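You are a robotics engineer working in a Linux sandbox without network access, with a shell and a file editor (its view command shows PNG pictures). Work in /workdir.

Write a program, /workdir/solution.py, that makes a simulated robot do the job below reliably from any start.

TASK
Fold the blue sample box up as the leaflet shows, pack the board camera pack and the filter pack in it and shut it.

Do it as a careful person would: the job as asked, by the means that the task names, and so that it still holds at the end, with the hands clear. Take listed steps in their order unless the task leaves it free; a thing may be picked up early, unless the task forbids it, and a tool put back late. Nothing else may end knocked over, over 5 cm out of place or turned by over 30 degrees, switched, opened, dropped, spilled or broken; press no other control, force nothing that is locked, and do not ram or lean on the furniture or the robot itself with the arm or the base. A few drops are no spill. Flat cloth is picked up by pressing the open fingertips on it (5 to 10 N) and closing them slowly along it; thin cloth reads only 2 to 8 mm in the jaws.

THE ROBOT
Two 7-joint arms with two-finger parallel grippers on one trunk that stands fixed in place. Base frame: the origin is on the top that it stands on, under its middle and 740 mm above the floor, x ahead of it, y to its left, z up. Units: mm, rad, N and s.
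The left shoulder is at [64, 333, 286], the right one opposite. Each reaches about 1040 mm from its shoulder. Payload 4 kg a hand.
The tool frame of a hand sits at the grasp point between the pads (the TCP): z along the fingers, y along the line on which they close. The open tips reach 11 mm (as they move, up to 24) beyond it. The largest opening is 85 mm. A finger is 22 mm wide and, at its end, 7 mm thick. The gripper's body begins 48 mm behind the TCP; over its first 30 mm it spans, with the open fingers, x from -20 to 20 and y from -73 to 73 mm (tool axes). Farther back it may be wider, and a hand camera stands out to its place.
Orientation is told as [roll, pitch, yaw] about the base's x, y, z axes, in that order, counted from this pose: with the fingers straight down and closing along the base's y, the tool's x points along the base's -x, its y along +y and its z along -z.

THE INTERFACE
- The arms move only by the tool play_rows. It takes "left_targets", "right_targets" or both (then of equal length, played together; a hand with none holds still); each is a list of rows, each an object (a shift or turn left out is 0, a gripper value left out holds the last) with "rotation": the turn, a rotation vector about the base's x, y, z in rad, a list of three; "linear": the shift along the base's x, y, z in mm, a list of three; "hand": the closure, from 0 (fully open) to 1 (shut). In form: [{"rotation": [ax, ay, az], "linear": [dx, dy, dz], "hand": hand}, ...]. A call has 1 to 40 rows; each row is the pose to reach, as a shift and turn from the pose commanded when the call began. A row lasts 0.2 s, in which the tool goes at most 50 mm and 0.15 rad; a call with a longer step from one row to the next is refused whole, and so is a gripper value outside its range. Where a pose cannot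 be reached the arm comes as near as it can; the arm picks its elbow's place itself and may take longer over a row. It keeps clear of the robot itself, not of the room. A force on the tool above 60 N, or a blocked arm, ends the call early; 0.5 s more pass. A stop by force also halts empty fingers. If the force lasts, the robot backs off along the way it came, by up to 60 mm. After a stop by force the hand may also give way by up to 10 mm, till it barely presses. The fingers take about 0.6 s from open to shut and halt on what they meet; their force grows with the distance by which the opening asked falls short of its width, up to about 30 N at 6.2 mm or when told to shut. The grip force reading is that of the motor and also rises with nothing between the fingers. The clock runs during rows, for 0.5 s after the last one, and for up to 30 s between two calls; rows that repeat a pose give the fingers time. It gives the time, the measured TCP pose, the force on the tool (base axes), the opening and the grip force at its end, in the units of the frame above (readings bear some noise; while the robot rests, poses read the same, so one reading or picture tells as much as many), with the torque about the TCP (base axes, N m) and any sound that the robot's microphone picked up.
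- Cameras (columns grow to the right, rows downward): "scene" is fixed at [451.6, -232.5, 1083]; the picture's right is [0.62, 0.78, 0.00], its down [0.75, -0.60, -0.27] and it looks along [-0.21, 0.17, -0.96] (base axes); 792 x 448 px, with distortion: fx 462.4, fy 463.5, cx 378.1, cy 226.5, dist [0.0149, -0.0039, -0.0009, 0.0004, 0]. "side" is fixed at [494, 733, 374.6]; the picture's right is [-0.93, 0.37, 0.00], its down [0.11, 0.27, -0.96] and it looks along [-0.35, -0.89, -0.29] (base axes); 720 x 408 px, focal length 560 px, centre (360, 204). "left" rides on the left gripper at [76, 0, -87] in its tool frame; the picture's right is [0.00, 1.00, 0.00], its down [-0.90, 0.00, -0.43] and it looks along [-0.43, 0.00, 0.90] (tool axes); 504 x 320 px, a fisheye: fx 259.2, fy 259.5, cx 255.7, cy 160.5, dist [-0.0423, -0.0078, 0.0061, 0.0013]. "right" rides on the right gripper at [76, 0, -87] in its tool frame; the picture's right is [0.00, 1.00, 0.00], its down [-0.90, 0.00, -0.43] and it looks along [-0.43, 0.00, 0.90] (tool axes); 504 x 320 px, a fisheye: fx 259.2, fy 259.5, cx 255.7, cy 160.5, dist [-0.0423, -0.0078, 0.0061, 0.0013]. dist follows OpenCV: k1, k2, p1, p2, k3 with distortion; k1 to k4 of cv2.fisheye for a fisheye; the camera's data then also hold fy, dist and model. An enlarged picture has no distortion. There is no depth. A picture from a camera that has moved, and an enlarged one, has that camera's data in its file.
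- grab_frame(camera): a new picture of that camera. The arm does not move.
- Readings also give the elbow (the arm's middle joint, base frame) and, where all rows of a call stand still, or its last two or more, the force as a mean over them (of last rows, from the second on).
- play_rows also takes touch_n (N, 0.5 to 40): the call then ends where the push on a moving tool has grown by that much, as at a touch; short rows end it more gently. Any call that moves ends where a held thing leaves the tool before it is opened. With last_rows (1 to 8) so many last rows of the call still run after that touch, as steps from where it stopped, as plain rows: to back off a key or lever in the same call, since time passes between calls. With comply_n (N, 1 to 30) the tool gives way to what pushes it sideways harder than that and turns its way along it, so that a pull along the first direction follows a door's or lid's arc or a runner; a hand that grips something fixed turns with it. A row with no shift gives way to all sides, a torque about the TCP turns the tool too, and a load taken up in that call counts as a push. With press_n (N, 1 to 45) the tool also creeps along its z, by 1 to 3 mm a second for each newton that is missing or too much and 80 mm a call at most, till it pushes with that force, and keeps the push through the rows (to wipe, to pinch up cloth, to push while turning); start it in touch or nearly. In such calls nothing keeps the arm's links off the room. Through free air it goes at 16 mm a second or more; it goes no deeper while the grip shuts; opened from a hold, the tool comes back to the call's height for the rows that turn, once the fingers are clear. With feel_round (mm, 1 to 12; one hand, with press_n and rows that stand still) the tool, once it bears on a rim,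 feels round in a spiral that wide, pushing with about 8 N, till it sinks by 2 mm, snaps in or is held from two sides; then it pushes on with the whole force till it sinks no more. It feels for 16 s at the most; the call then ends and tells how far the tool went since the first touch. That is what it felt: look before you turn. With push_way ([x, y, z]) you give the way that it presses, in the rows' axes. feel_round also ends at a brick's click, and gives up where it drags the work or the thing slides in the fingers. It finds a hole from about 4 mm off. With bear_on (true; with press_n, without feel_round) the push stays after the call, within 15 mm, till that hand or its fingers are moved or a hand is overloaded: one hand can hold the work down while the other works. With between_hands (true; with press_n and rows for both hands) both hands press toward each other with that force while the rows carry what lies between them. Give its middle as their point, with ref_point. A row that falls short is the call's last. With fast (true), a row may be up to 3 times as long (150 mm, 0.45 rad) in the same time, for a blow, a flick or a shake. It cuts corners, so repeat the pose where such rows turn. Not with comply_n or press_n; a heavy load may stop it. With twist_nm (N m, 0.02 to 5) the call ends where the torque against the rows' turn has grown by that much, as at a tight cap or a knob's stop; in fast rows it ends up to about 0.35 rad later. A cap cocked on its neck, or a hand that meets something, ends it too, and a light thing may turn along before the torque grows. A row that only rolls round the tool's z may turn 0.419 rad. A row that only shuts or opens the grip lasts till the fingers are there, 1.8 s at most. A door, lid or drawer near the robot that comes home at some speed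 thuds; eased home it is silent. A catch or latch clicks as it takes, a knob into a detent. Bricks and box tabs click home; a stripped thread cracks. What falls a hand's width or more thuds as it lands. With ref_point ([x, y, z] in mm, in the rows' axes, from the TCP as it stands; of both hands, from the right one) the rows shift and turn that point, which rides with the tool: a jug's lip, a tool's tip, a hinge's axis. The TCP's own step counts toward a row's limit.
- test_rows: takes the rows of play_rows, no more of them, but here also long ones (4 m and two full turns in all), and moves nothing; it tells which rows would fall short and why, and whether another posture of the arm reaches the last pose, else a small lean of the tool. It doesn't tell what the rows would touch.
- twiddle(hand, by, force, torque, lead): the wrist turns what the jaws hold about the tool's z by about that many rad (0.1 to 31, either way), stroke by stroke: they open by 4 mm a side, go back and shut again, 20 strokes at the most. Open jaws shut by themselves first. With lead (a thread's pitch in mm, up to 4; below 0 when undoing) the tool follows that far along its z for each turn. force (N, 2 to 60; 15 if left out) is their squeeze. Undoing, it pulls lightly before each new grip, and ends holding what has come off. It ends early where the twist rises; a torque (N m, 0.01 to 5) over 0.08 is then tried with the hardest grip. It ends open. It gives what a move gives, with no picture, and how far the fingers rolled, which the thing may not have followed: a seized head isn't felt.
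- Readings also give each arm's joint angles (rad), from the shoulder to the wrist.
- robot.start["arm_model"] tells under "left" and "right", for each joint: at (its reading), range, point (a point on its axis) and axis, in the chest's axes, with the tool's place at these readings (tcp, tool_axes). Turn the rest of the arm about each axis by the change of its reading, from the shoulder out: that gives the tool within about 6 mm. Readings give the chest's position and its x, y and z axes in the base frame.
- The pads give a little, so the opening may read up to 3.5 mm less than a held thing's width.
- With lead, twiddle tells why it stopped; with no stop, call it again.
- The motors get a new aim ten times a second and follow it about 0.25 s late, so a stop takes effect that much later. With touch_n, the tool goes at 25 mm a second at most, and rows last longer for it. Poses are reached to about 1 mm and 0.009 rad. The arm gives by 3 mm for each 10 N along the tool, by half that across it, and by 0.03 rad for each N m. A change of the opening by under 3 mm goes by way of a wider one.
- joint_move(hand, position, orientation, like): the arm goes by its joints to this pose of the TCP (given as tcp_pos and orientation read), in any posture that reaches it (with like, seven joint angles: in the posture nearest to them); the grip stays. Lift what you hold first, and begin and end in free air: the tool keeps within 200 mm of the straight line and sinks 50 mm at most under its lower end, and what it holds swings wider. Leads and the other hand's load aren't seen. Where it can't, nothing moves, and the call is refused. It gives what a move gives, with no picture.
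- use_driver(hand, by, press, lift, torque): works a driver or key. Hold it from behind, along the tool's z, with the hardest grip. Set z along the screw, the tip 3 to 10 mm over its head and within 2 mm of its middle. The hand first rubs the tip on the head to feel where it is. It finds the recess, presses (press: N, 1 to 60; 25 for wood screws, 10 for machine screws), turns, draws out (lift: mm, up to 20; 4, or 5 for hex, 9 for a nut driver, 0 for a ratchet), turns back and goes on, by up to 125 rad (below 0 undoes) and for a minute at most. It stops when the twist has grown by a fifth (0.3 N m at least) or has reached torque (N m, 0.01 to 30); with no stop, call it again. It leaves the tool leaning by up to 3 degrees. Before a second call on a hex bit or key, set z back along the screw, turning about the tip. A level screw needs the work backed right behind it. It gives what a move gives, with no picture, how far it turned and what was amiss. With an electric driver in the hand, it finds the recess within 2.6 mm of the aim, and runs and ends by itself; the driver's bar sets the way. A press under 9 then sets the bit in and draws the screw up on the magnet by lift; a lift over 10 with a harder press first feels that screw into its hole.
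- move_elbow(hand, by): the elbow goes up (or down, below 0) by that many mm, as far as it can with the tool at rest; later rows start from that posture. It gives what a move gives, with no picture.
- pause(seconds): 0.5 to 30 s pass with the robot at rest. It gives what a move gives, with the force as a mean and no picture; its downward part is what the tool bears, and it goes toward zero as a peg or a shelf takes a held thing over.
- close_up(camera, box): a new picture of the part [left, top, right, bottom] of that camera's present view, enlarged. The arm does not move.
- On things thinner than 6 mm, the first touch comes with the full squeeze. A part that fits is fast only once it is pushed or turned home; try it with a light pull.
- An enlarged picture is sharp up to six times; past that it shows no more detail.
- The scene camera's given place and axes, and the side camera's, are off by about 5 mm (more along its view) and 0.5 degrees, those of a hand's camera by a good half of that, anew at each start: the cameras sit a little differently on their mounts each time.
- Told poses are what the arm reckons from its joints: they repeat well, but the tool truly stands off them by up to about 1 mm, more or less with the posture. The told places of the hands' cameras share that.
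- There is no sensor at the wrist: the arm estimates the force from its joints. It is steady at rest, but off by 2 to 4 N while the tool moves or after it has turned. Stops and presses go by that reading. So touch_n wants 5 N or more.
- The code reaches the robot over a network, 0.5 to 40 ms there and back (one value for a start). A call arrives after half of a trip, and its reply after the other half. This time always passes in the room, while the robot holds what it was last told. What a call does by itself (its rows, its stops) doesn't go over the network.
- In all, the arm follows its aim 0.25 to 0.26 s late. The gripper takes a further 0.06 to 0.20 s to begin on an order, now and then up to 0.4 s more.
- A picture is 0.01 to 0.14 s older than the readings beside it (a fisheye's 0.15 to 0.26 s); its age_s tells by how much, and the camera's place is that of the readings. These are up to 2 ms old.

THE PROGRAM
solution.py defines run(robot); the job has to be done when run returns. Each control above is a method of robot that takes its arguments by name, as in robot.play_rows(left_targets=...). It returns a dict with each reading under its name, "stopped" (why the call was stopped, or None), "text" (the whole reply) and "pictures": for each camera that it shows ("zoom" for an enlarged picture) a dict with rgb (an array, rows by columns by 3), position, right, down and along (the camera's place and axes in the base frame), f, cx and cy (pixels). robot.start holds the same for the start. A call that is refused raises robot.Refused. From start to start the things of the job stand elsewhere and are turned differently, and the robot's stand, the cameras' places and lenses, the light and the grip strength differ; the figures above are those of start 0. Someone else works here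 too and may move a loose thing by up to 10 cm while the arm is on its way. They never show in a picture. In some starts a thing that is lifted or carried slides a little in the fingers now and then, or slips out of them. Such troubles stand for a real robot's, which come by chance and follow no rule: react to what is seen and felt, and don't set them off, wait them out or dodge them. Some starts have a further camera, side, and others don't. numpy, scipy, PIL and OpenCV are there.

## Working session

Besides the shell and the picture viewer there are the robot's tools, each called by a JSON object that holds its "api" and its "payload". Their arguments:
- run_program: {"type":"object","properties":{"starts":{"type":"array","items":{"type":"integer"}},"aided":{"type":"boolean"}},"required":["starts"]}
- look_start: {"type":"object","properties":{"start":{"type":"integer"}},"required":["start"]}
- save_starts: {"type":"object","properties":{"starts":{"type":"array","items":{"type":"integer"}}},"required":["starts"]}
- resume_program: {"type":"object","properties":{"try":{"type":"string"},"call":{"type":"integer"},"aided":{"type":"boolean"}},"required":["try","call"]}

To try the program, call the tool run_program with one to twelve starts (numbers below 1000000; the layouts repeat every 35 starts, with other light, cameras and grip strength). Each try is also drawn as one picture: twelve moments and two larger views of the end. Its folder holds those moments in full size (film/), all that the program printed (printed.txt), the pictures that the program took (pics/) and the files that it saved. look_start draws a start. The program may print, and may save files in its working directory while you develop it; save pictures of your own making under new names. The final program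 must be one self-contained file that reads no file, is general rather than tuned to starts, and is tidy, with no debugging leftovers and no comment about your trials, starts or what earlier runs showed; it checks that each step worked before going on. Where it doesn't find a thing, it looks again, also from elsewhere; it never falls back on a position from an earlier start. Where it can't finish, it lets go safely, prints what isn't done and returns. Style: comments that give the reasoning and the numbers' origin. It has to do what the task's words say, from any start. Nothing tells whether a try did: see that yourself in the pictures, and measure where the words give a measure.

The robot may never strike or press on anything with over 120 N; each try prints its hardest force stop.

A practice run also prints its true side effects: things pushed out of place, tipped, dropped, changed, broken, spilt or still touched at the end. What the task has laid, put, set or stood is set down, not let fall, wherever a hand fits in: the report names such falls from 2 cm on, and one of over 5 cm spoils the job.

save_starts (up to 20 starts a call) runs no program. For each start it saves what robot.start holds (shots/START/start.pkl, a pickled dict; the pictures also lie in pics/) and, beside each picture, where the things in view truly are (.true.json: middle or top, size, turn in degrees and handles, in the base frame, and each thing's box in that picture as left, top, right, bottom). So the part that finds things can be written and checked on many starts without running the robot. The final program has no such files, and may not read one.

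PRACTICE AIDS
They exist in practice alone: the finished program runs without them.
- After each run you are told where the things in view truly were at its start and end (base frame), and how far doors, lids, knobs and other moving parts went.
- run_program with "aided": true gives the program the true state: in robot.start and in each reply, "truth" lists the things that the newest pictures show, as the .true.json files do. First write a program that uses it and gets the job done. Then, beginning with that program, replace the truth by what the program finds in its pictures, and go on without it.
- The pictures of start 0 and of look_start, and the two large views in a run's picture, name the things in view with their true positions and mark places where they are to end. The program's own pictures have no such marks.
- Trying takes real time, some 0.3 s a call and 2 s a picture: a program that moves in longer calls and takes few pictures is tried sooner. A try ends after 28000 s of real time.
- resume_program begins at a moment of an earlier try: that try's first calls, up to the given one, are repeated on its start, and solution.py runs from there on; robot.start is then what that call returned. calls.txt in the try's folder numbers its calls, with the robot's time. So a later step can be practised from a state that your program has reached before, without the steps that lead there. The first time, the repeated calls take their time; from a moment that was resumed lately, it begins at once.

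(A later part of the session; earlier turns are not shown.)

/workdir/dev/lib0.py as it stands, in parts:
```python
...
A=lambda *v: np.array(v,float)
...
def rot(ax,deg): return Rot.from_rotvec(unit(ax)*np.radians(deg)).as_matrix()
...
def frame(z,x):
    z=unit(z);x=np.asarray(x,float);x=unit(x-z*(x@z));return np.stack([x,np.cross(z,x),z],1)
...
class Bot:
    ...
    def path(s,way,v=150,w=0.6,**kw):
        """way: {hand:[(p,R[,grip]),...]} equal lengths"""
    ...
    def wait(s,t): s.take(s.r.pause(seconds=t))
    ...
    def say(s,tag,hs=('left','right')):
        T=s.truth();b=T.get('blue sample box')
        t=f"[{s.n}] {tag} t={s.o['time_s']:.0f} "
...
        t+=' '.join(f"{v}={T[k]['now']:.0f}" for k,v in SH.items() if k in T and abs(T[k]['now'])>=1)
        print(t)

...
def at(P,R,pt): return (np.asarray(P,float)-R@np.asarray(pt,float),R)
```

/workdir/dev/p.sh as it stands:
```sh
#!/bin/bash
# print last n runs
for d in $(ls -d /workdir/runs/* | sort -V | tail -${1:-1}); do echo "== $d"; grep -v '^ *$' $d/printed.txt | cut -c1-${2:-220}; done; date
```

{"api": "resume_program", "payload": {"try": "014_start32", "call": 53, "aided": true}}

```text
start 32: the program ran to its end; ended at 155 s after 26 calls; force stops 0; side effects: none; picture: runs/015_start32/film.png
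truly, at the start (base frame, mm): blue sample box middle [251.0, -30.0, 2.0], turned 104.0 degrees; board camera pack middle [208.0, -333.0, 10.0], turned -120.0 degrees; blue sample box inside top [247.0, -31.0, 3.0], turned 104.0 degrees; filter pack middle [81.0, 159.0, 9.0], turned 98.0 degrees; blue sample box front wall middle [333.0, -10.0, 2.0], turned to 0.0 degrees (shut 90.0, open 0.0); blue sample box right front ear middle [307.0, 95.0, 2.0], turned to -0.0 degrees (shut 90.0, open 0.0); blue sample box left front ear middle [357.0, -116.0, 2.0], turned to -0.0 degrees (shut 90.0, open 0.0)
truly, at the end (base frame, mm): blue sample box middle [277.0, -11.0, 2.0], turned 95.0 degrees; board camera pack middle [208.0, -333.0, 10.0], turned -120.0 degrees; blue sample box inside top [273.0, -11.0, 3.0], turned 95.0 degrees; filter pack middle [81.0, 159.0, 9.0], turned 98.0 degrees; blue sample box left inner wall middle [295.0, -196.0, 2.0], turned to -0.0 degrees (shut 90.0, open 0.0); blue sample box left wall top middle [292.0, -163.0, 2.0], turned to -0.0 degrees (shut 90.0, open 0.0); blue sample box left front ear middle [361.0, -112.0, 22.0], turned to 0.0 degrees (shut 90.0, open 0.0); blue sample box right inner wall middle [260.0, 174.0, 2.0], turned to -0.0 degrees (shut 90.0, open 0.0); blue sample box left outer wall middle [288.0, -129.0, 2.0], turned to 0.0 degrees (shut 90.0, open 0.0); blue sample box right front ear middle [341.0, 104.0, 22.0], turned to -0.0 degrees (shut 90.0, open 0.0); blue sample box right wall top middle [263.0, 141.0, 2.0], turned to -0.0 degrees (shut 90.0, open 0.0); blue sample box right outer wall middle [266.0, 108.0, 2.0], turned to 0.0 degrees (shut 90.0, open 0.0); blue sample box left back ear middle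 [205.0, -127.0, 2.0], turned to 0.1 degrees (shut 90.0, open 0.0); blue sample box right back ear middle [184.0, 90.0, 2.0], turned to 0.0 degrees (shut 90.0, open 0.0); blue sample box front wall middle [352.0, -4.0, 23.0], turned to 45.8 degrees (shut 90.0, open 0.0); blue sample box left lid wing middle [119.0, -126.0, 2.0], turned to 0.0 degrees (shut 90.0, open 0.0)
truly, parts that move: blue sample box front wall turns from 90 (shut) to 0 (open) degrees: 0 at the start, 0 to 128.7 on the way, 45.8 at the end; blue sample box right front ear turns from 90 (shut) to 0 (open) degrees: -0 at the start, -0 to -0 on the way, -0 at the end; blue sample box left front ear turns from 90 (shut) to 0 (open) degrees: -0 at the start, -0 to -0 on the way, 0 at the end; blue sample box left outer wall turns from 90 (shut) to 0 (open) degrees: 0 at the start, 0 to 0.2 on the way, 0 at the end; blue sample box left back ear turns from 90 (shut) to 0 (open) degrees: 0 at the start, 0 to 0.1 on the way, 0.1 at the end; blue sample box back wall turns from 90 (shut) to 0 (open) degrees: 0 at the start, -0.3 to 0.1 on the way, -0.3 at the end; blue sample box right outer wall turns from 90 (shut) to 0 (open) degrees: 0 at the start, 0 to 0.2 on the way, 0 at the end; blue sample box left wall top turns from 90 (shut) to 0 (open) degrees: -0 at the start, -0 to -0 on the way, -0 at the end
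```

```bash
/workdir/dev/p.sh
```

```text
== /workdir/runs/015_start32
[2] push60 t=82 L e(1.0 0.9 -0.0) F(3.2 2.1 -0.5) o85 box(248 -28 2)106,0 F=60
[3]  rel t=84 box(248 -28 2)106,0 F=22
[4] push90 t=88 L e(0.7 0.6 0.4) F(4.2 0.9 1.3) o85 box(248 -28 2)106,0 F=90
[5]  rel t=90 box(249 -28 2)106,0 F=52
[6] push105 t=93 L e(0.5 0.6 0.1) F(5.0 1.7 2.3) o85 box(249 -28 2)106,0 F=104
[7]  rel t=95 box(249 -28 2)106,0 F=66
[8] push115 t=98 L e(0.3 0.4 0.2) F(5.3 2.2 1.7) o85 box(249 -28 2)106,0 F=115
[9]  rel t=100 box(249 -28 2)106,0 F=76
[10]  30s t=130 box(249 -28 2)106,0 F=76
[11] push130 t=133 L e(0.5 0.2 0.8) F(5.2 2.5 2.0) o85 box(249 -28 2)106,0 F=129
[12]  rel t=136 box(249 -28 2)106,0 F=92
[15] grasp t=139 L e(-0.6 0.2 0.6) F(0.5 1.6 1.2) o0 box(249 -28 2)106,0 F=50
[16] back t=142 L e(0.6 0.0 0.4) F(0.6 0.4 0.6) o0 box(249 -28 2)106,0 F=50
[17] rel t=144 L e(-0.7 -0.1 0.6) F(-1.0 0.2 1.3) o70 box(249 -28 2)106,0 F=22
[22] moved t=151 L e(-0.2 0.6 -0.1) F(-1.6 -1.1 2.4) o0 box(263 -17 2)101,0 F=42
[26] end t=155 L e(-0.6 0.4 0.5) F(-0.8 -1.7 0.2) o60 R e(0.0 0.1 -13.6) F(-1.1 0.0 0.0) o0 box(277 -11 2)95,0 F=46
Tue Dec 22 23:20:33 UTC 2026
```

```bash
cd /workdir; ls; ls dev; cat dev/lib0.py; cat dev/e7.py; cat dev/run.sh dev/z.py dev/p.sh dev/cam.py dev/mont.py
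```

```text
dev
pics
runs
shots
solution.py
start0
a.png
b.png
cam.py
e1.py
e2.py
e3.py
e4.py
e5.py
e6.py
e7.py
lib0.py
m0.png
m1.png
m2.png
mont.py
ov.py
p.sh
run.sh
z.py
import numpy as np, json, cv2
from scipy.spatial.transform import Rotation as Rot
np.set_printoptions(precision=1,suppress=True,linewidth=200)
exec(open('/workdir/dev/cam.py').read())
R0=np.diag([-1.,1,-1])
A=lambda *v: np.array(v,float)
def unit(v): v=np.asarray(v,float); return v/np.linalg.norm(v)
def rot(ax,deg): return Rot.from_rotvec(unit(ax)*np.radians(deg)).as_matrix()
def rv(R): return Rot.from_matrix(R).as_rotvec()
X,Y,Z=np.eye(3)
def frame(z,x):
    z=unit(z);x=np.asarray(x,float);x=unit(x-z*(x@z));return np.stack([x,np.cross(z,x),z],1)
SH={'front wall':'F','back wall':'B','right front ear':'rfe','left front ear':'lfe','right back ear':'rbe','left back ear':'lbe','right outer wall':'ro','right wall top':'rt','right inner wall':'ri','left outer wall':'lo','left wall top':'lt','left inner wall':'li','lid':'L','right lid wing':'rw','left lid wing':'lw','tuck flap':'T'}
def fm(v,n=1): return '('+' '.join(f'{x:.{n}f}' for x in v)+')'
class Bot:
    def __init__(s,robot):
        s.r=robot;s.o=robot.start;s.pics=dict(robot.start.get('pictures',{}));s.cmd={};s.n=0
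        for h in('left','right'): s.sync(h)
    def pose(s,h):
        return np.array(s.o[h+'_tcp_pos'],float),Rot.from_euler('xyz',s.o[h+'_orientation']).as_matrix()@R0
    def sync(s,h): s.cmd[h]=s.pose(h)
    def take(s,o):
        s.n+=1
        s.o={**s.o,**o};s.pics.update(o.get('pictures',{}));return o
    def path(s,way,v=150,w=0.6,**kw):
        """way: {hand:[(p,R[,grip]),...]} equal lengths"""
        rows={h:[] for h in way};cur={h:s.cmd[h] for h in way}
        for i in range(len(next(iter(way.values())))):
            n=1
            for h in way:
                p,R=way[h][i][:2]
                n=max(n,np.linalg.norm(p-cur[h][0])/(v*.2),np.linalg.norm(rv(R@cur[h][1].T))/(w*.2))
            n=int(np.ceil(n-1e-6))
            for h in way:
                p,R=way[h][i][:2];g=way[h][i][2] if len(way[h][i])>2 else None
                d=rv(R@cur[h][1].T)
                for k in range(1,n+1): rows[h].append((cur[h][0]+(p-cur[h][0])*k/n,Rot.from_rotvec(d*k/n).as_matrix()@cur[h][1],g))
                cur[h]=(np.array(p,float),R)
        N=len(next(iter(rows.values())))
        for a in range(0,N,40):
            args={}
            for h in rows:
                p0,Q=s.cmd[h];L=[]
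                for p,R,g in rows[h][a:a+40]:
                    r={'linear':[float(x) for x in p-p0],'rotation':[float(x) for x in rv(R@Q.T)]}
                    if g is not None: r['hand']=float(g)
                    L.append(r)
                args[h+'_targets']=L
            o=s.take(s.r.play_rows(**args,**kw))
            extra=[l for l in o['text'].split('\n') if not l.startswith(('left_','right_','time_s','chest','left joints','right joints','stops so far')) and 'changed by as much as was asked' not in l]
            if extra: print('   >>',' | '.join(extra)[:300])
            for h in rows:
                s.cmd[h]=rows[h][a:a+40][-1][:2]
                if o['stopped'] or h+' hand out of reach' in o['text'] or 'press_n' in kw or 'comply_n' in kw: s.sync(h)
            if o['stopped']: return o['stopped']
    def go(s,h,p,R=None,g=None,**kw): return s.path({h:[(np.asarray(p,float),s.cmd[h][1] if R is None else R,g)]},**kw)
    def by(s,h,d,**kw): return s.go(h,s.cmd[h][0]+np.asarray(d,float),**kw)
    def grip(s,h,g): return s.go(h,s.cmd[h][0],g=g)
    def wait(s,t): s.take(s.r.pause(seconds=t))
    def look(s,c): return s.take(s.r.grab_frame(camera=c))['pictures'][c]
    def zoom(s,c,P,rad):
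        pic=s.pics[c] if c in s.pics else s.look(c);P=np.asarray(P,float);uv=project(pic,P);k=pic['f']*rad/np.linalg.norm(P-pic['position'])
        H,W=pic['rgb'].shape[:2]
        b=[max(0,uv[0]-k*W/H),max(0,uv[1]-k),min(W,uv[0]+k*W/H),min(H,uv[1]+k)]
        return s.take(s.r.close_up(camera=c,box=[float(x) for x in b]))['pictures']['zoom']
    def truth(s): return {t['name'].replace('blue sample box ',''):t for t in s.o.get('truth',[])}
    def box(s):
        T=s.truth();b=T['blue sample box'];a=np.radians(b['yaw'])
        return A(b['centre'][0],b['centre'][1],0),rot(Z,b['yaw'])
    def say(s,tag,hs=('left','right')):
        T=s.truth();b=T.get('blue sample box')
        t=f"[{s.n}] {tag} t={s.o['time_s']:.0f} "
        for h in hs: t+=f"{h[0].upper()} e{fm(s.pose(h)[0]-s.cmd[h][0])} F{fm(s.o[h+'_ft_force'])} o{s.o[h+'_opening']:.0f} "
        if b: t+=f"box{fm(b['centre'],0)}{b['yaw']:.0f},{b['tilt']:.0f} "
        t+=' '.join(f"{v}={T[k]['now']:.0f}" for k,v in SH.items() if k in T and abs(T[k]['now'])>=1)
        print(t)

def tiplen(w): return 24-56.83+np.sqrt(57.15**2-(w/2-6)**2)
def G(w): return float(np.clip(1-w/85.3,0,1))
def at(P,R,pt): return (np.asarray(P,float)-R@np.asarray(pt,float),R)
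def run(robot):
    b=Bot(robot);c,Q=A(248,-29,0),rot(Z,106)
    W=lambda p,R,g=None:(c+Q@np.asarray(p,float),Q@R,g)
    x=62;H=A(x,-54,1.5)
    Rl=frame(-Z,X);s=-1 if Rl[1,1]>0 else 1;pt=A(0,s*42.5,11)
    def push(a,m=12):
        a_=np.radians(a)
        if a<=90: d=A(0,-61*np.cos(a_)-1.5*np.sin(a_),max(1,61*np.sin(a_)-m))
        else: d=rot(X,-a)@A(0,-(61-m),-1.5)
        return W(*at(H+d,Rl,pt))
    b.path({'left':[W(*at([x,-135,40],Rl,pt)),W(*at([x,-122,6],Rl,pt))]})
    lo=15
    for a in (60,90,105,115,130):
        b.path({'left':[push(k) for k in range(lo,a+1,5)]},v=50);b.say(f'push{a}',['left'])
        lo=a-40
        b.path({'left':[push(k) for k in range(a,lo-1,-5)]},v=50);b.say(f' rel',[])
        if a==115: b.wait(30);b.say(f' 30s',[])
    b.by('left',[0,0,60])
    # grasp, bend back to 90 rest
    def hold(a,g): return W(*at(H+rot(X,-a)@A(0,-35,0),rot(X,90-a)@Rl,[0,0,24]),g)
    a=b.truth()['front wall']['now']
    b.path({'left':[W(*at(H+A(0,10,90),Rl,[0,0,24]),G(40)),hold(a,G(40))]});b.grip('left',1);b.say('grasp',['left'])
    b.path({'left':[hold(k,1) for k in (95,85,75,66)]});b.say('back',['left'])
    b.grip('left',G(70));b.say('rel',['left'])
    b.path({'left':[hold(90,G(70))]});b.grip('left',1)
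    b.by('right',[0,0,120]);b.go('right',[330,-250,200])
    p,R=b.cmd['left'];T=rot(Z,90)@Q.T
    b.go('left',A(280,0,0)+T@(p-c),T@R,v=80);b.say('moved',['left'])
    b.grip('left',G(60));b.by('left',[0,0,100]);b.go('left',[330,250,200]);b.look('scene');b.say('end')
    print(' '*3000)
#!/bin/bash
# usage: run.sh exp.py  -> solution.py
cat /workdir/dev/lib0.py $1 > /workdir/solution.py
import sys,glob,os
from mont import *
d=sorted(glob.glob('/workdir/runs/*'),key=lambda p:int(os.path.basename(p).split('_')[0]))[-1]
pat=sys.argv[1] if len(sys.argv)>1 else 'zoom'
f=sorted(glob.glob(d+f'/pics/*{pat}*.png'))
if len(sys.argv)>4: f=eval('f'+sys.argv[4])
mont(f,'/workdir/dev/a.png',int(sys.argv[2]) if len(sys.argv)>2 else 3,float(sys.argv[3]) if len(sys.argv)>3 else .8,[os.path.basename(x)[:-4] for x in f]);print(d,len(f))
#!/bin/bash
# print last n runs
for d in $(ls -d /workdir/runs/* | sort -V | tail -${1:-1}); do echo "== $d"; grep -v '^ *$' $d/printed.txt | cut -c1-${2:-220}; done; date
import numpy as np, cv2, json
def loadpic(p):
    d=json.load(open(p[:-4]+'.json')); d['rgb']=cv2.imread(p)[:,:,::-1].copy(); return d
def project(pic,P):
    P=np.asarray(P,float); sh=P.shape[:-1]
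    d=P.reshape(-1,3)-np.asarray(pic['position'])
    X=d@np.asarray(pic['right']);Y=d@np.asarray(pic['down']);Z=d@np.asarray(pic['along'])
    k=pic.get('dist');fx=pic['f'];fy=pic.get('fy',fx)
    if pic.get('model')=='fisheye':
        r=np.hypot(X,Y)+1e-9;t=np.arctan2(r,Z)
        td=t*(1+k[0]*t**2+k[1]*t**4+k[2]*t**6+k[3]*t**8)
        x=X/r*td;y=Y/r*td
    else:
        x=X/Z;y=Y/Z
        if k is not None:
            r2=x*x+y*y;s=1+k[0]*r2+k[1]*r2**2+k[4]*r2**3
            x,y=x*s+2*k[2]*x*y+k[3]*(r2+2*x*x),y*s+k[2]*(r2+2*y*y)+2*k[3]*x*y
    return np.stack([fx*x+pic['cx'],fy*y+pic['cy']],-1).reshape(*sh,2)
def ortho(pic,o,ex,ey,xr,yr,res):
    xs=np.arange(xr[0],xr[1],res);ys=np.arange(yr[1],yr[0],-res)
    P=np.asarray(o,float)+xs[None,:,None]*np.asarray(ex)+ys[:,None,None]*np.asarray(ey)
    uv=project(pic,P).astype(np.float32)
    return cv2.remap(pic['rgb'],uv[...,0],uv[...,1],cv2.INTER_CUBIC)
import cv2,numpy as np,sys
def mont(files,out,cols=3,scale=1.0,labels=None):
    ims=[cv2.imread(f) if isinstance(f,str) else f for f in files]
    ims=[cv2.resize(i,None,fx=scale,fy=scale,interpolation=cv2.INTER_AREA if scale<1 else cv2.INTER_CUBIC) for i in ims]
    h=max(i.shape[0] for i in ims);w=max(i.shape[1] for i in ims)
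    rows=(len(ims)+cols-1)//cols
    M=np.zeros((rows*h,cols*w,3),np.uint8)
    for k,i in enumerate(ims):
        i=i.copy()
        if labels: cv2.putText(i,str(labels[k]),(5,20),0,0.6,(0,0,255),2)
        M[k//cols*h:k//cols*h+i.shape[0],k%cols*w:k%cols*w+i.shape[1]]=i
    cv2.imwrite(out,M)
```

View /workdir/start0/pics/000_scene.png

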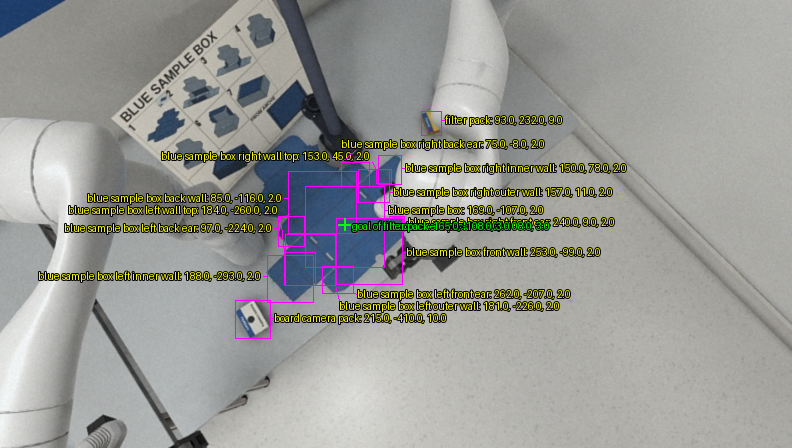

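```bash
cd /workdir; ls runs/015_start32 runs/015_start32/film; cat runs/015_start32/calls.txt | cut -c1-150; cat runs/015_start32/printed.txt | grep -v '^ *$' | cut -c1-200; cat dev/e6.py; python3 -c "
import json;d=json.load(open('shots/32/pics/000_scene.true.json'));
for t in (d if isinstance(d,list) else d.get('things',d)): print(json.dumps(t)[:420])" | head -30
```

```text
runs/015_start32:
calls.txt
film
film.png
pics
printed.txt
solution.py

runs/015_start32/film:
00_23s.png
01_36s.png
02_41s.png
03_53s.png
04_64s.png
05_74s.png
06_82s.png
07_93s.png
08_130s.png
09_146s.png
10_155s.png
11_155s.png
1 5.3 s play_rows
2 6.9 s play_rows
3 9.0 s play_rows
4 17.5 s play_rows
5 18.9 s play_rows
6 20.9 s play_rows
7 22.6 s play_rows
8 23.3 s play_rows
9 25.2 s play_rows
10 25.9 s play_rows
11 28.0 s play_rows
12 29.1 s play_rows
13 30.6 s play_rows
14 32.3 s play_rows
15 33.0 s play_rows
16 34.1 s play_rows
17 35.6 s pause
18 36.5 s play_rows
19 37.2 s play_rows
20 38.7 s play_rows
21 40.4 s play_rows
22 41.1 s play_rows
23 42.0 s play_rows
24 43.5 s pause
25 44.4 s play_rows
26 45.1 s play_rows
27 46.8 s play_rows
28 48.6 s play_rows
29 49.3 s play_rows
30 50.2 s play_rows
31 51.7 s pause
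32 52.6 s play_rows
33 53.5 s play_rows
34 55.1 s play_rows
35 57.1 s play_rows
36 57.8 s play_rows
37 58.7 s play_rows
38 60.2 s pause
39 61.1 s play_rows
40 62.1 s play_rows
41 63.5 s play_rows
42 65.4 s play_rows
43 66.1 s play_rows
44 67.2 s play_rows
45 68.7 s pause
46 69.6 s play_rows
47 70.3 s play_rows
48 71.9 s play_rows
49 73.6 s play_rows
50 74.3 s play_rows
51 75.6 s play_rows
52 77.1 s pause
53 78.0 s play_rows
54 79.1 s play_rows
55 81.7 s play_rows
56 84.0 s play_rows
57 87.5 s play_rows
58 89.8 s play_rows
59 92.7 s play_rows
60 95.0 s play_rows
61 97.7 s play_rows
62 100.0 s play_rows
63 130.5 s pause
64 133.4 s play_rows
65 135.7 s play_rows
66 136.6 s play_rows
67 138.3 s play_rows
68 139.4 s play_rows
69 142.2 s play_rows
70 143.5 s play_rows
71 144.8 s play_rows
72 146.1 s play_rows
73 147.5 s play_rows
74 149.4 s play_rows
75 150.7 s play_rows
76 151.8 s play_rows
77 153.1 s play_rows
78 155.0 s play_rows
79 155.0 s grab_frame
[2] push60 t=82 L e(1.0 0.9 -0.0) F(3.2 2.1 -0.5) o85 box(248 -28 2)106,0 F=60
[3]  rel t=84 box(248 -28 2)106,0 F=22
[4] push90 t=88 L e(0.7 0.6 0.4) F(4.2 0.9 1.3) o85 box(248 -28 2)106,0 F=90
[5]  rel t=90 box(249 -28 2)106,0 F=52
[6] push105 t=93 L e(0.5 0.6 0.1) F(5.0 1.7 2.3) o85 box(249 -28 2)106,0 F=104
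[7]  rel t=95 box(249 -28 2)106,0 F=66
[8] push115 t=98 L e(0.3 0.4 0.2) F(5.3 2.2 1.7) o85 box(249 -28 2)106,0 F=115
[9]  rel t=100 box(249 -28 2)106,0 F=76
[10]  30s t=130 box(249 -28 2)106,0 F=76
[11] push130 t=133 L e(0.5 0.2 0.8) F(5.2 2.5 2.0) o85 box(249 -28 2)106,0 F=129
[12]  rel t=136 box(249 -28 2)106,0 F=92
[15] grasp t=139 L e(-0.6 0.2 0.6) F(0.5 1.6 1.2) o0 box(249 -28 2)106,0 F=50
[16] back t=142 L e(0.6 0.0 0.4) F(0.6 0.4 0.6) o0 box(249 -28 2)106,0 F=50
[17] rel t=144 L e(-0.7 -0.1 0.6) F(-1.0 0.2 1.3) o70 box(249 -28 2)106,0 F=22
[22] moved t=151 L e(-0.2 0.6 -0.1) F(-1.6 -1.1 2.4) o0 box(263 -17 2)101,0 F=42
[26] end t=155 L e(-0.6 0.4 0.5) F(-0.8 -1.7 0.2) o60 R e(0.0 0.1 -13.6) F(-1.1 0.0 0.0) o0 box(277 -11 2)95,0 F=46
def run(robot):
    b=Bot(robot);c,Q=A(251,-30,0),rot(Z,104)
    W=lambda p,R,g=None:(c+Q@np.asarray(p,float),Q@R,g)
    b.by('left',Q@A(0,-5,10))
    b.path({'right':[b.cmd['right']]*8},press_n=42,bear_on=True)
    x=62;H=A(x,-54,1.5)
    for tilt,pre,v,top in ((3,3,40,16),(3,5,40,16),(3,5,150,16),(10,5,150,16),(3,5,150,30),(3,5,150,45)):
        Rl=rot(X,tilt)@frame(-Z,X);s=-1 if Rl[1,1]>0 else 1;pt=A(0,s*42.5,11)
        b.path({'left':[W(*at([x,-121,10],Rl,pt))]})
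        b.by('left',[0,0,-15],touch_n=5,v=15)
        b.by('left',Q@A(0,12,0),touch_n=6,v=10)
        b.by('left',Q@A(0,pre,0));
        p,R=b.cmd['left'];P=Q.T@(p+R@pt-c);b.say(f'{tilt,pre,v,top} P{fm(P)}',['left'])
        b.path({'left':[W(*at(H+rot(X,-a)@(P-H),Rl,pt)) for a in np.linspace(0,top,2+top//12)[1:]]},v=v);b.say(f'  arc',['left'])
        b.wait(1);b.say(f'  wait',['left'])
        b.by('left',Q@A(0,-35,0));b.say('  off',[])
        if b.truth()['front wall']['now']>4:break
    print(' '*3000)
{"name": "blue sample box", "centre": [251.0, -30.0, 2.0], "size": [176.0, 108.0, 3.0], "yaw": 104.0, "tilt": 0, "foot_top_z": [0.0, 3.0], "box": [356, 221, 455, 297]}
{"name": "board camera pack", "centre": [208.0, -333.0, 10.0], "size": [70.0, 48.0, 19.0], "yaw": -120.0, "tilt": 0, "foot_top_z": [0.0, 19.0], "box": [232, 224, 276, 262]}
{"name": "blue sample box inside", "top": [247.0, -31.0, 3.0], "size": [132.0, 81.0], "yaw": 104.0}
{"name": "filter pack", "centre": [81.0, 159.0, 9.0], "size": [56.0, 48.0, 18.0], "yaw": 98.0, "tilt": 0, "foot_top_z": [0.0, 18.0], "box": [476, 157, 508, 186]}
{"name": "blue sample box front wall", "centre": [333.0, -10.0, 2.0], "moves": "turns", "axis": [0.23, -0.97, 0.0], "pivot": [304.0, -17.0, 2.0], "now": 0.0, "shut_open": [90.0, 0.0], "box": [371, 272, 462, 325]}
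{"name": "blue sample box right front ear", "centre": [307.0, 95.0, 2.0], "handles": [[299.0, 112.0, 2.0]], "moves": "turns", "axis": [0.97, 0.23, 0.0], "pivot": [314.0, 73.0, 2.0], "now": -0.0, "shut_open": [90.0, 0.0], "box": [454, 267, 483, 300]}
{"name": "blue sample box left front ear", "centre": [357.0, -116.0, 2.0], "handles": [[358.0, -135.0, 2.0]], "moves": "turns", "axis": [-0.97, -0.23, 0.0], "pivot": [354.0, -93.0, 2.0], "now": -0.0, "shut_open": [90.0, 0.0], "box": [349, 297, 380, 327]}
```

```bash
cd /workdir; cat > dev/e8.py <<'E'
def run(robot):
    b=Bot(robot);c,Q=A(248,-29,0),rot(Z,106)
    W=lambda p,R,g=None:(c+Q@np.asarray(p,float),Q@R,g)
    x=62;H=A(x,-54,1.5)
    Rl=frame(-Z,X);s=-1 if Rl[1,1]>0 else 1;pt=A(0,s*42.5,11)
    def push(a,m=12):
        a_=np.radians(a)
        if a<=90: d=A(0,-61*np.cos(a_)-1.5*np.sin(a_),max(1,61*np.sin(a_)-m))
        else: d=rot(X,-a)@A(0,-(61-m),-1.5)
        return W(*at(H+d,Rl,pt))
    b.say('start',[])
    b.path({'left':[W(*at([x,-135,40],Rl,pt)),W(*at([x,-122,3],Rl,pt))]})
    for a in (45,60,90,90,115,130,145):
        b.path({'left':[push(k) for k in range(5,a+1,5)]},v=80);b.say(f'push{a}',['left'])
        b.path({'left':[push(k) for k in range(a,4,-5)]+[W(*at([x,-122,3],Rl,pt))]},v=120);b.say(f' rel',[])
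        b.wait(2);b.say(f' 2s',[])
        b.wait(20);b.say(f' 22s',[])
    print(' '*3000)
E
dev/run.sh dev/e8.py
```

```text
(no output)
```

{"api": "resume_program", "payload": {"try": "014_start32", "call": 53, "aided": true}}

```text
start 32: the program ran to its end; ended at 303 s after 29 calls; force stops 0; side effects: sample box is still touched; picture: runs/016_start32/film.png
truly, at the start (base frame, mm): blue sample box middle [251.0, -30.0, 2.0], turned 104.0 degrees; board camera pack middle [208.0, -333.0, 10.0], turned -120.0 degrees; blue sample box inside top [247.0, -31.0, 3.0], turned 104.0 degrees; filter pack middle [81.0, 159.0, 9.0], turned 98.0 degrees; blue sample box front wall middle [333.0, -10.0, 2.0], turned to 0.0 degrees (shut 90.0, open 0.0); blue sample box right front ear middle [307.0, 95.0, 2.0], turned to -0.0 degrees (shut 90.0, open 0.0); blue sample box left front ear middle [357.0, -116.0, 2.0], turned to -0.0 degrees (shut 90.0, open 0.0)
truly, at the end (base frame, mm): blue sample box middle [250.0, -27.0, 2.0], turned 106.0 degrees; board camera pack middle [208.0, -333.0, 10.0], turned -120.0 degrees; blue sample box inside top [246.0, -28.0, 3.0], turned 106.0 degrees; filter pack middle [81.0, 159.0, 9.0], turned 98.0 degrees; blue sample box right front ear middle [280.0, 94.0, 29.0], turned to -1.1 degrees (shut 90.0, open 0.0); blue sample box front wall middle [310.0, -10.0, 31.0], turned to 73.9 degrees (shut 90.0, open 0.0); blue sample box left outer wall middle [283.0, -142.0, 2.0], turned to 0.1 degrees (shut 90.0, open 0.0); blue sample box left back ear middle [200.0, -155.0, 2.0], turned to 0.1 degrees (shut 90.0, open 0.0); blue sample box back wall middle [168.0, -51.0, 2.0], turned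 to 0.1 degrees (shut 90.0, open 0.0); blue sample box right outer wall middle [217.0, 87.0, 2.0], turned to 0.0 degrees (shut 90.0, open 0.0); blue sample box left front ear middle [340.0, -114.0, 29.0], turned to -1.1 degrees (shut 90.0, open 0.0); blue sample box left wall top middle [292.0, -174.0, 2.0], turned to -0.0 degrees (shut 90.0, open 0.0); blue sample box right wall top middle [208.0, 120.0, 2.0], turned to -0.0 degrees (shut 90.0, open 0.0); blue sample box left inner wall middle [301.0, -206.0, 2.0], turned to -0.0 degrees (shut 90.0, open 0.0); blue sample box right inner wall middle [198.0, 152.0, 2.0], turned to -0.0 degrees (shut 90.0, open 0.0); blue sample box left lid wing middle [116.0, -169.0, 2.0], turned to 0.0 degrees (shut 90.0, open 0.0)
truly, parts that move: blue sample box front wall turns from 90 (shut) to 0 (open) degrees: 0 at the start, 0 to 139.9 on the way, 73.9 at the end; blue sample box right front ear turns from 90 (shut) to 0 (open) degrees: -0 at the start, -8.9 to -0 on the way, -1.1 at the end; blue sample box left front ear turns from 90 (shut) to 0 (open) degrees: -0 at the start, -8.9 to -0 on the way, -1.1 at the end; blue sample box left outer wall turns from 90 (shut) to 0 (open) degrees: 0.1 at the start, 0.1 to 0.2 on the way, 0.1 at the end; blue sample box left back ear turns from 90 (shut) to 0 (open) degrees: 0.1 at the start, 0.1 to 0.1 on the way, 0.1 at the end; blue sample box back wall turns from 90 (shut) to 0 (open) degrees: 0.1 at the start, 0.1 to 0.1 on the way, 0.1 at the end; blue sample box left wall top turns from 90 (shut) to 0 (open) degrees: -0 at the start, -0 to -0 on the way, -0 at the end; blue sample box right outer wall turns from 90 (shut) to 0 (open) degrees: 0 at the start, 0 to 0 on the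 way, 0 at the end
```

```bash
cd /workdir; dev/p.sh
```

```text
== /workdir/runs/016_start32
[0] start t=78 box(248 -29 2)106,0 F=18
[2] push45 t=81 L e(0.9 0.6 -0.0) F(3.8 1.3 -1.1) o85 box(248 -28 2)106,0 F=45
[3]  rel t=84 box(249 -28 2)106,0 F=15
[4]  2s t=86 box(249 -28 2)106,0 F=15
[5]  22s t=107 box(249 -28 2)106,0 F=15
[6] push60 t=110 L e(0.6 0.9 0.1) F(4.9 3.3 -0.6) o85 box(249 -28 2)106,0 F=60
[7]  rel t=113 box(249 -28 2)106,0 F=20
[8]  2s t=116 box(249 -28 2)106,0 F=20
[9]  22s t=136 box(249 -28 2)106,0 F=20
[10] push90 t=140 L e(0.6 0.7 0.5) F(4.4 1.2 0.5) o85 box(249 -28 2)106,0 F=91
[11]  rel t=144 box(249 -28 2)106,0 F=44
[12]  2s t=147 box(249 -28 2)106,0 F=44
[13]  22s t=167 box(249 -28 2)106,0 F=44
[14] push90 t=172 L e(1.0 0.4 0.1) F(4.6 1.3 0.0) o85 box(249 -28 2)106,0 F=91
[15]  rel t=176 box(249 -28 2)106,0 F=47
[16]  2s t=178 box(249 -28 2)106,0 F=47
[17]  22s t=199 box(249 -28 2)106,0 F=47
[18] push115 t=204 L e(0.6 0.9 -0.1) F(4.1 0.8 1.6) o85 box(249 -28 2)106,0 F=115
[19]  rel t=209 box(249 -28 2)106,0 F=58
[20]  2s t=212 box(249 -28 2)106,0 F=58
[21]  22s t=232 box(250 -27 2)106,0 F=58
[22] push130 t=238 L e(0.6 0.4 0.7) F(4.4 0.6 1.9) o85 box(250 -27 2)106,0 F=129
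[23]  rel t=244 box(250 -27 2)106,0 F=66
[24]  2s t=246 box(250 -27 2)106,0 F=66
[25]  22s t=267 box(250 -27 2)106,0 F=66
[26] push145 t=273 L e(2.7 0.7 2.9) F(5.8 3.9 7.6) o86 box(250 -27 2)106,0 F=140 rfe=-9 lfe=-9
[27]  rel t=280 box(250 -27 2)106,0 F=74 rfe=-1 lfe=-1
[28]  2s t=282 box(250 -27 2)106,0 F=74 rfe=-1 lfe=-1
[29]  22s t=303 box(250 -27 2)106,0 F=74 rfe=-1 lfe=-1
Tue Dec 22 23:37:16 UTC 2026
```

```bash
cd /workdir
cat > dev/e9.py <<'E'
def run(robot):
    b=Bot(robot);c,Q=A(248,-29,0),rot(Z,106)
    W=lambda p,R,g=None:(c+Q@np.asarray(p,float),Q@R,g)
    x=62;H=A(x,-54,1.5)
    Rl=frame(-Z,X);s=-1 if Rl[1,1]>0 else 1;pt=A(0,s*42.5,11)
    def push(a,m=12):
        a_=np.radians(a)
        if a<=90: d=A(0,-61*np.cos(a_)-1.5*np.sin(a_),max(1,61*np.sin(a_)-m))
        else: d=rot(X,-a)@A(0,-(61-m),-1.5)
        return W(*at(H+d,Rl,pt))
    b.path({'left':[W(*at([x,-135,40],Rl,pt)),W(*at([x,-122,3],Rl,pt))]})
    for a,t in ((60,0),(60,30),(90,0),(90,5),(90,30),(125,0),(125,5),(125,30),(125,30)):
        b.path({'left':[push(k) for k in range(15,a+1,5)]},v=200)
        if t:b.wait(t)
        b.say(f'push{a} {t}',[])
        b.path({'left':[push(k) for k in range(a,4,-15)]+[W(*at([x,-122,3],Rl,pt))]},v=200);b.say(f' rel',[])
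    print(' '*3000)
E
dev/run.sh dev/e9.py
```

```text
(no output)
```

{"api": "resume_program", "payload": {"try": "014_start32", "call": 53, "aided": true}}

```text
start 32: the program ran to its end; ended at 268 s after 25 calls; force stops 0; side effects: sample box is still touched; picture: runs/017_start32/film.png
truly, at the start (base frame, mm): blue sample box middle [251.0, -30.0, 2.0], turned 104.0 degrees; board camera pack middle [208.0, -333.0, 10.0], turned -120.0 degrees; blue sample box inside top [247.0, -31.0, 3.0], turned 104.0 degrees; filter pack middle [81.0, 159.0, 9.0], turned 98.0 degrees; blue sample box front wall middle [333.0, -10.0, 2.0], turned to 0.0 degrees (shut 90.0, open 0.0); blue sample box right front ear middle [307.0, 95.0, 2.0], turned to -0.0 degrees (shut 90.0, open 0.0); blue sample box left front ear middle [357.0, -116.0, 2.0], turned to -0.0 degrees (shut 90.0, open 0.0)
truly, at the end (base frame, mm): blue sample box middle [249.0, -27.0, 2.0], turned 106.0 degrees; board camera pack middle [208.0, -333.0, 10.0], turned -120.0 degrees; blue sample box inside top [245.0, -28.0, 3.0], turned 106.0 degrees; filter pack middle [81.0, 159.0, 9.0], turned 98.0 degrees; blue sample box right front ear middle [278.0, 95.0, 29.0], turned to -0.0 degrees (shut 90.0, open 0.0); blue sample box front wall middle [309.0, -10.0, 31.0], turned to 73.7 degrees (shut 90.0, open 0.0); blue sample box left outer wall middle [282.0, -141.0, 2.0], turned to 0.2 degrees (shut 90.0, open 0.0); blue sample box left back ear middle [200.0, -155.0, 2.0], turned to 0.1 degrees (shut 90.0, open 0.0); blue sample box back wall middle [168.0, -51.0, 2.0], turned to 0.1 degrees (shut 90.0, open 0.0); blue sample box left front ear middle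 [339.0, -114.0, 29.0], turned to 0.0 degrees (shut 90.0, open 0.0); blue sample box right outer wall middle [216.0, 87.0, 2.0], turned to 0.0 degrees (shut 90.0, open 0.0); blue sample box left wall top middle [292.0, -174.0, 2.0], turned to -0.0 degrees (shut 90.0, open 0.0); blue sample box right wall top middle [206.0, 119.0, 2.0], turned to -0.0 degrees (shut 90.0, open 0.0); blue sample box left inner wall middle [301.0, -206.0, 2.0], turned to -0.0 degrees (shut 90.0, open 0.0); blue sample box right inner wall middle [197.0, 151.0, 2.0], turned to -0.0 degrees (shut 90.0, open 0.0); blue sample box left lid wing middle [116.0, -170.0, 2.0], turned to 0.0 degrees (shut 90.0, open 0.0)
truly, parts that move: blue sample box front wall turns from 90 (shut) to 0 (open) degrees: 0 at the start, 0 to 124.6 on the way, 73.7 at the end; blue sample box right front ear turns from 90 (shut) to 0 (open) degrees: -0 at the start, -0 to -0 on the way, -0 at the end; blue sample box left front ear turns from 90 (shut) to 0 (open) degrees: -0 at the start, -0 to -0 on the way, 0 at the end; blue sample box left outer wall turns from 90 (shut) to 0 (open) degrees: 0.1 at the start, 0.1 to 0.2 on the way, 0.2 at the end; blue sample box left back ear turns from 90 (shut) to 0 (open) degrees: 0.1 at the start, 0.1 to 0.1 on the way, 0.1 at the end; blue sample box back wall turns from 90 (shut) to 0 (open) degrees: 0.1 at the start, 0.1 to 0.1 on the way, 0.1 at the end; blue sample box left wall top turns from 90 (shut) to 0 (open) degrees: -0 at the start, -0 to -0 on the way, -0 at the end; blue sample box right outer wall turns from 90 (shut) to 0 (open) degrees: 0 at the start, 0 to 0 on the way, 0 at the end
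```

```bash
cd /workdir; dev/p.sh
```

```text
== /workdir/runs/017_start32
[2] push60 0 t=82 box(248 -28 2)106,0 F=59
[3]  rel t=83 box(248 -28 2)106,0 F=23
[5] push60 30 t=116 box(249 -28 2)106,0 F=60
[6]  rel t=118 box(249 -28 2)106,0 F=33
[7] push90 0 t=121 box(249 -28 2)106,0 F=90
[8]  rel t=123 box(249 -28 2)106,0 F=43
[10] push90 5 t=132 box(249 -28 2)106,0 F=91
[11]  rel t=134 box(249 -28 2)106,0 F=52
[13] push90 30 t=169 box(249 -28 2)106,0 F=91
[14]  rel t=171 box(249 -28 2)106,0 F=53
[15] push125 0 t=176 box(249 -28 2)106,0 F=124
[16]  rel t=178 box(249 -28 2)106,0 F=62
[18] push125 5 t=189 box(249 -28 2)106,0 F=124
[19]  rel t=191 box(249 -28 2)106,0 F=72
[21] push125 30 t=227 box(249 -27 2)106,0 F=124
[22]  rel t=230 box(249 -27 2)106,0 F=73
[24] push125 30 t=265 box(249 -27 2)106,0 F=125
[25]  rel t=268 box(249 -27 2)106,0 F=74
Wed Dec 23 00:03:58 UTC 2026
```

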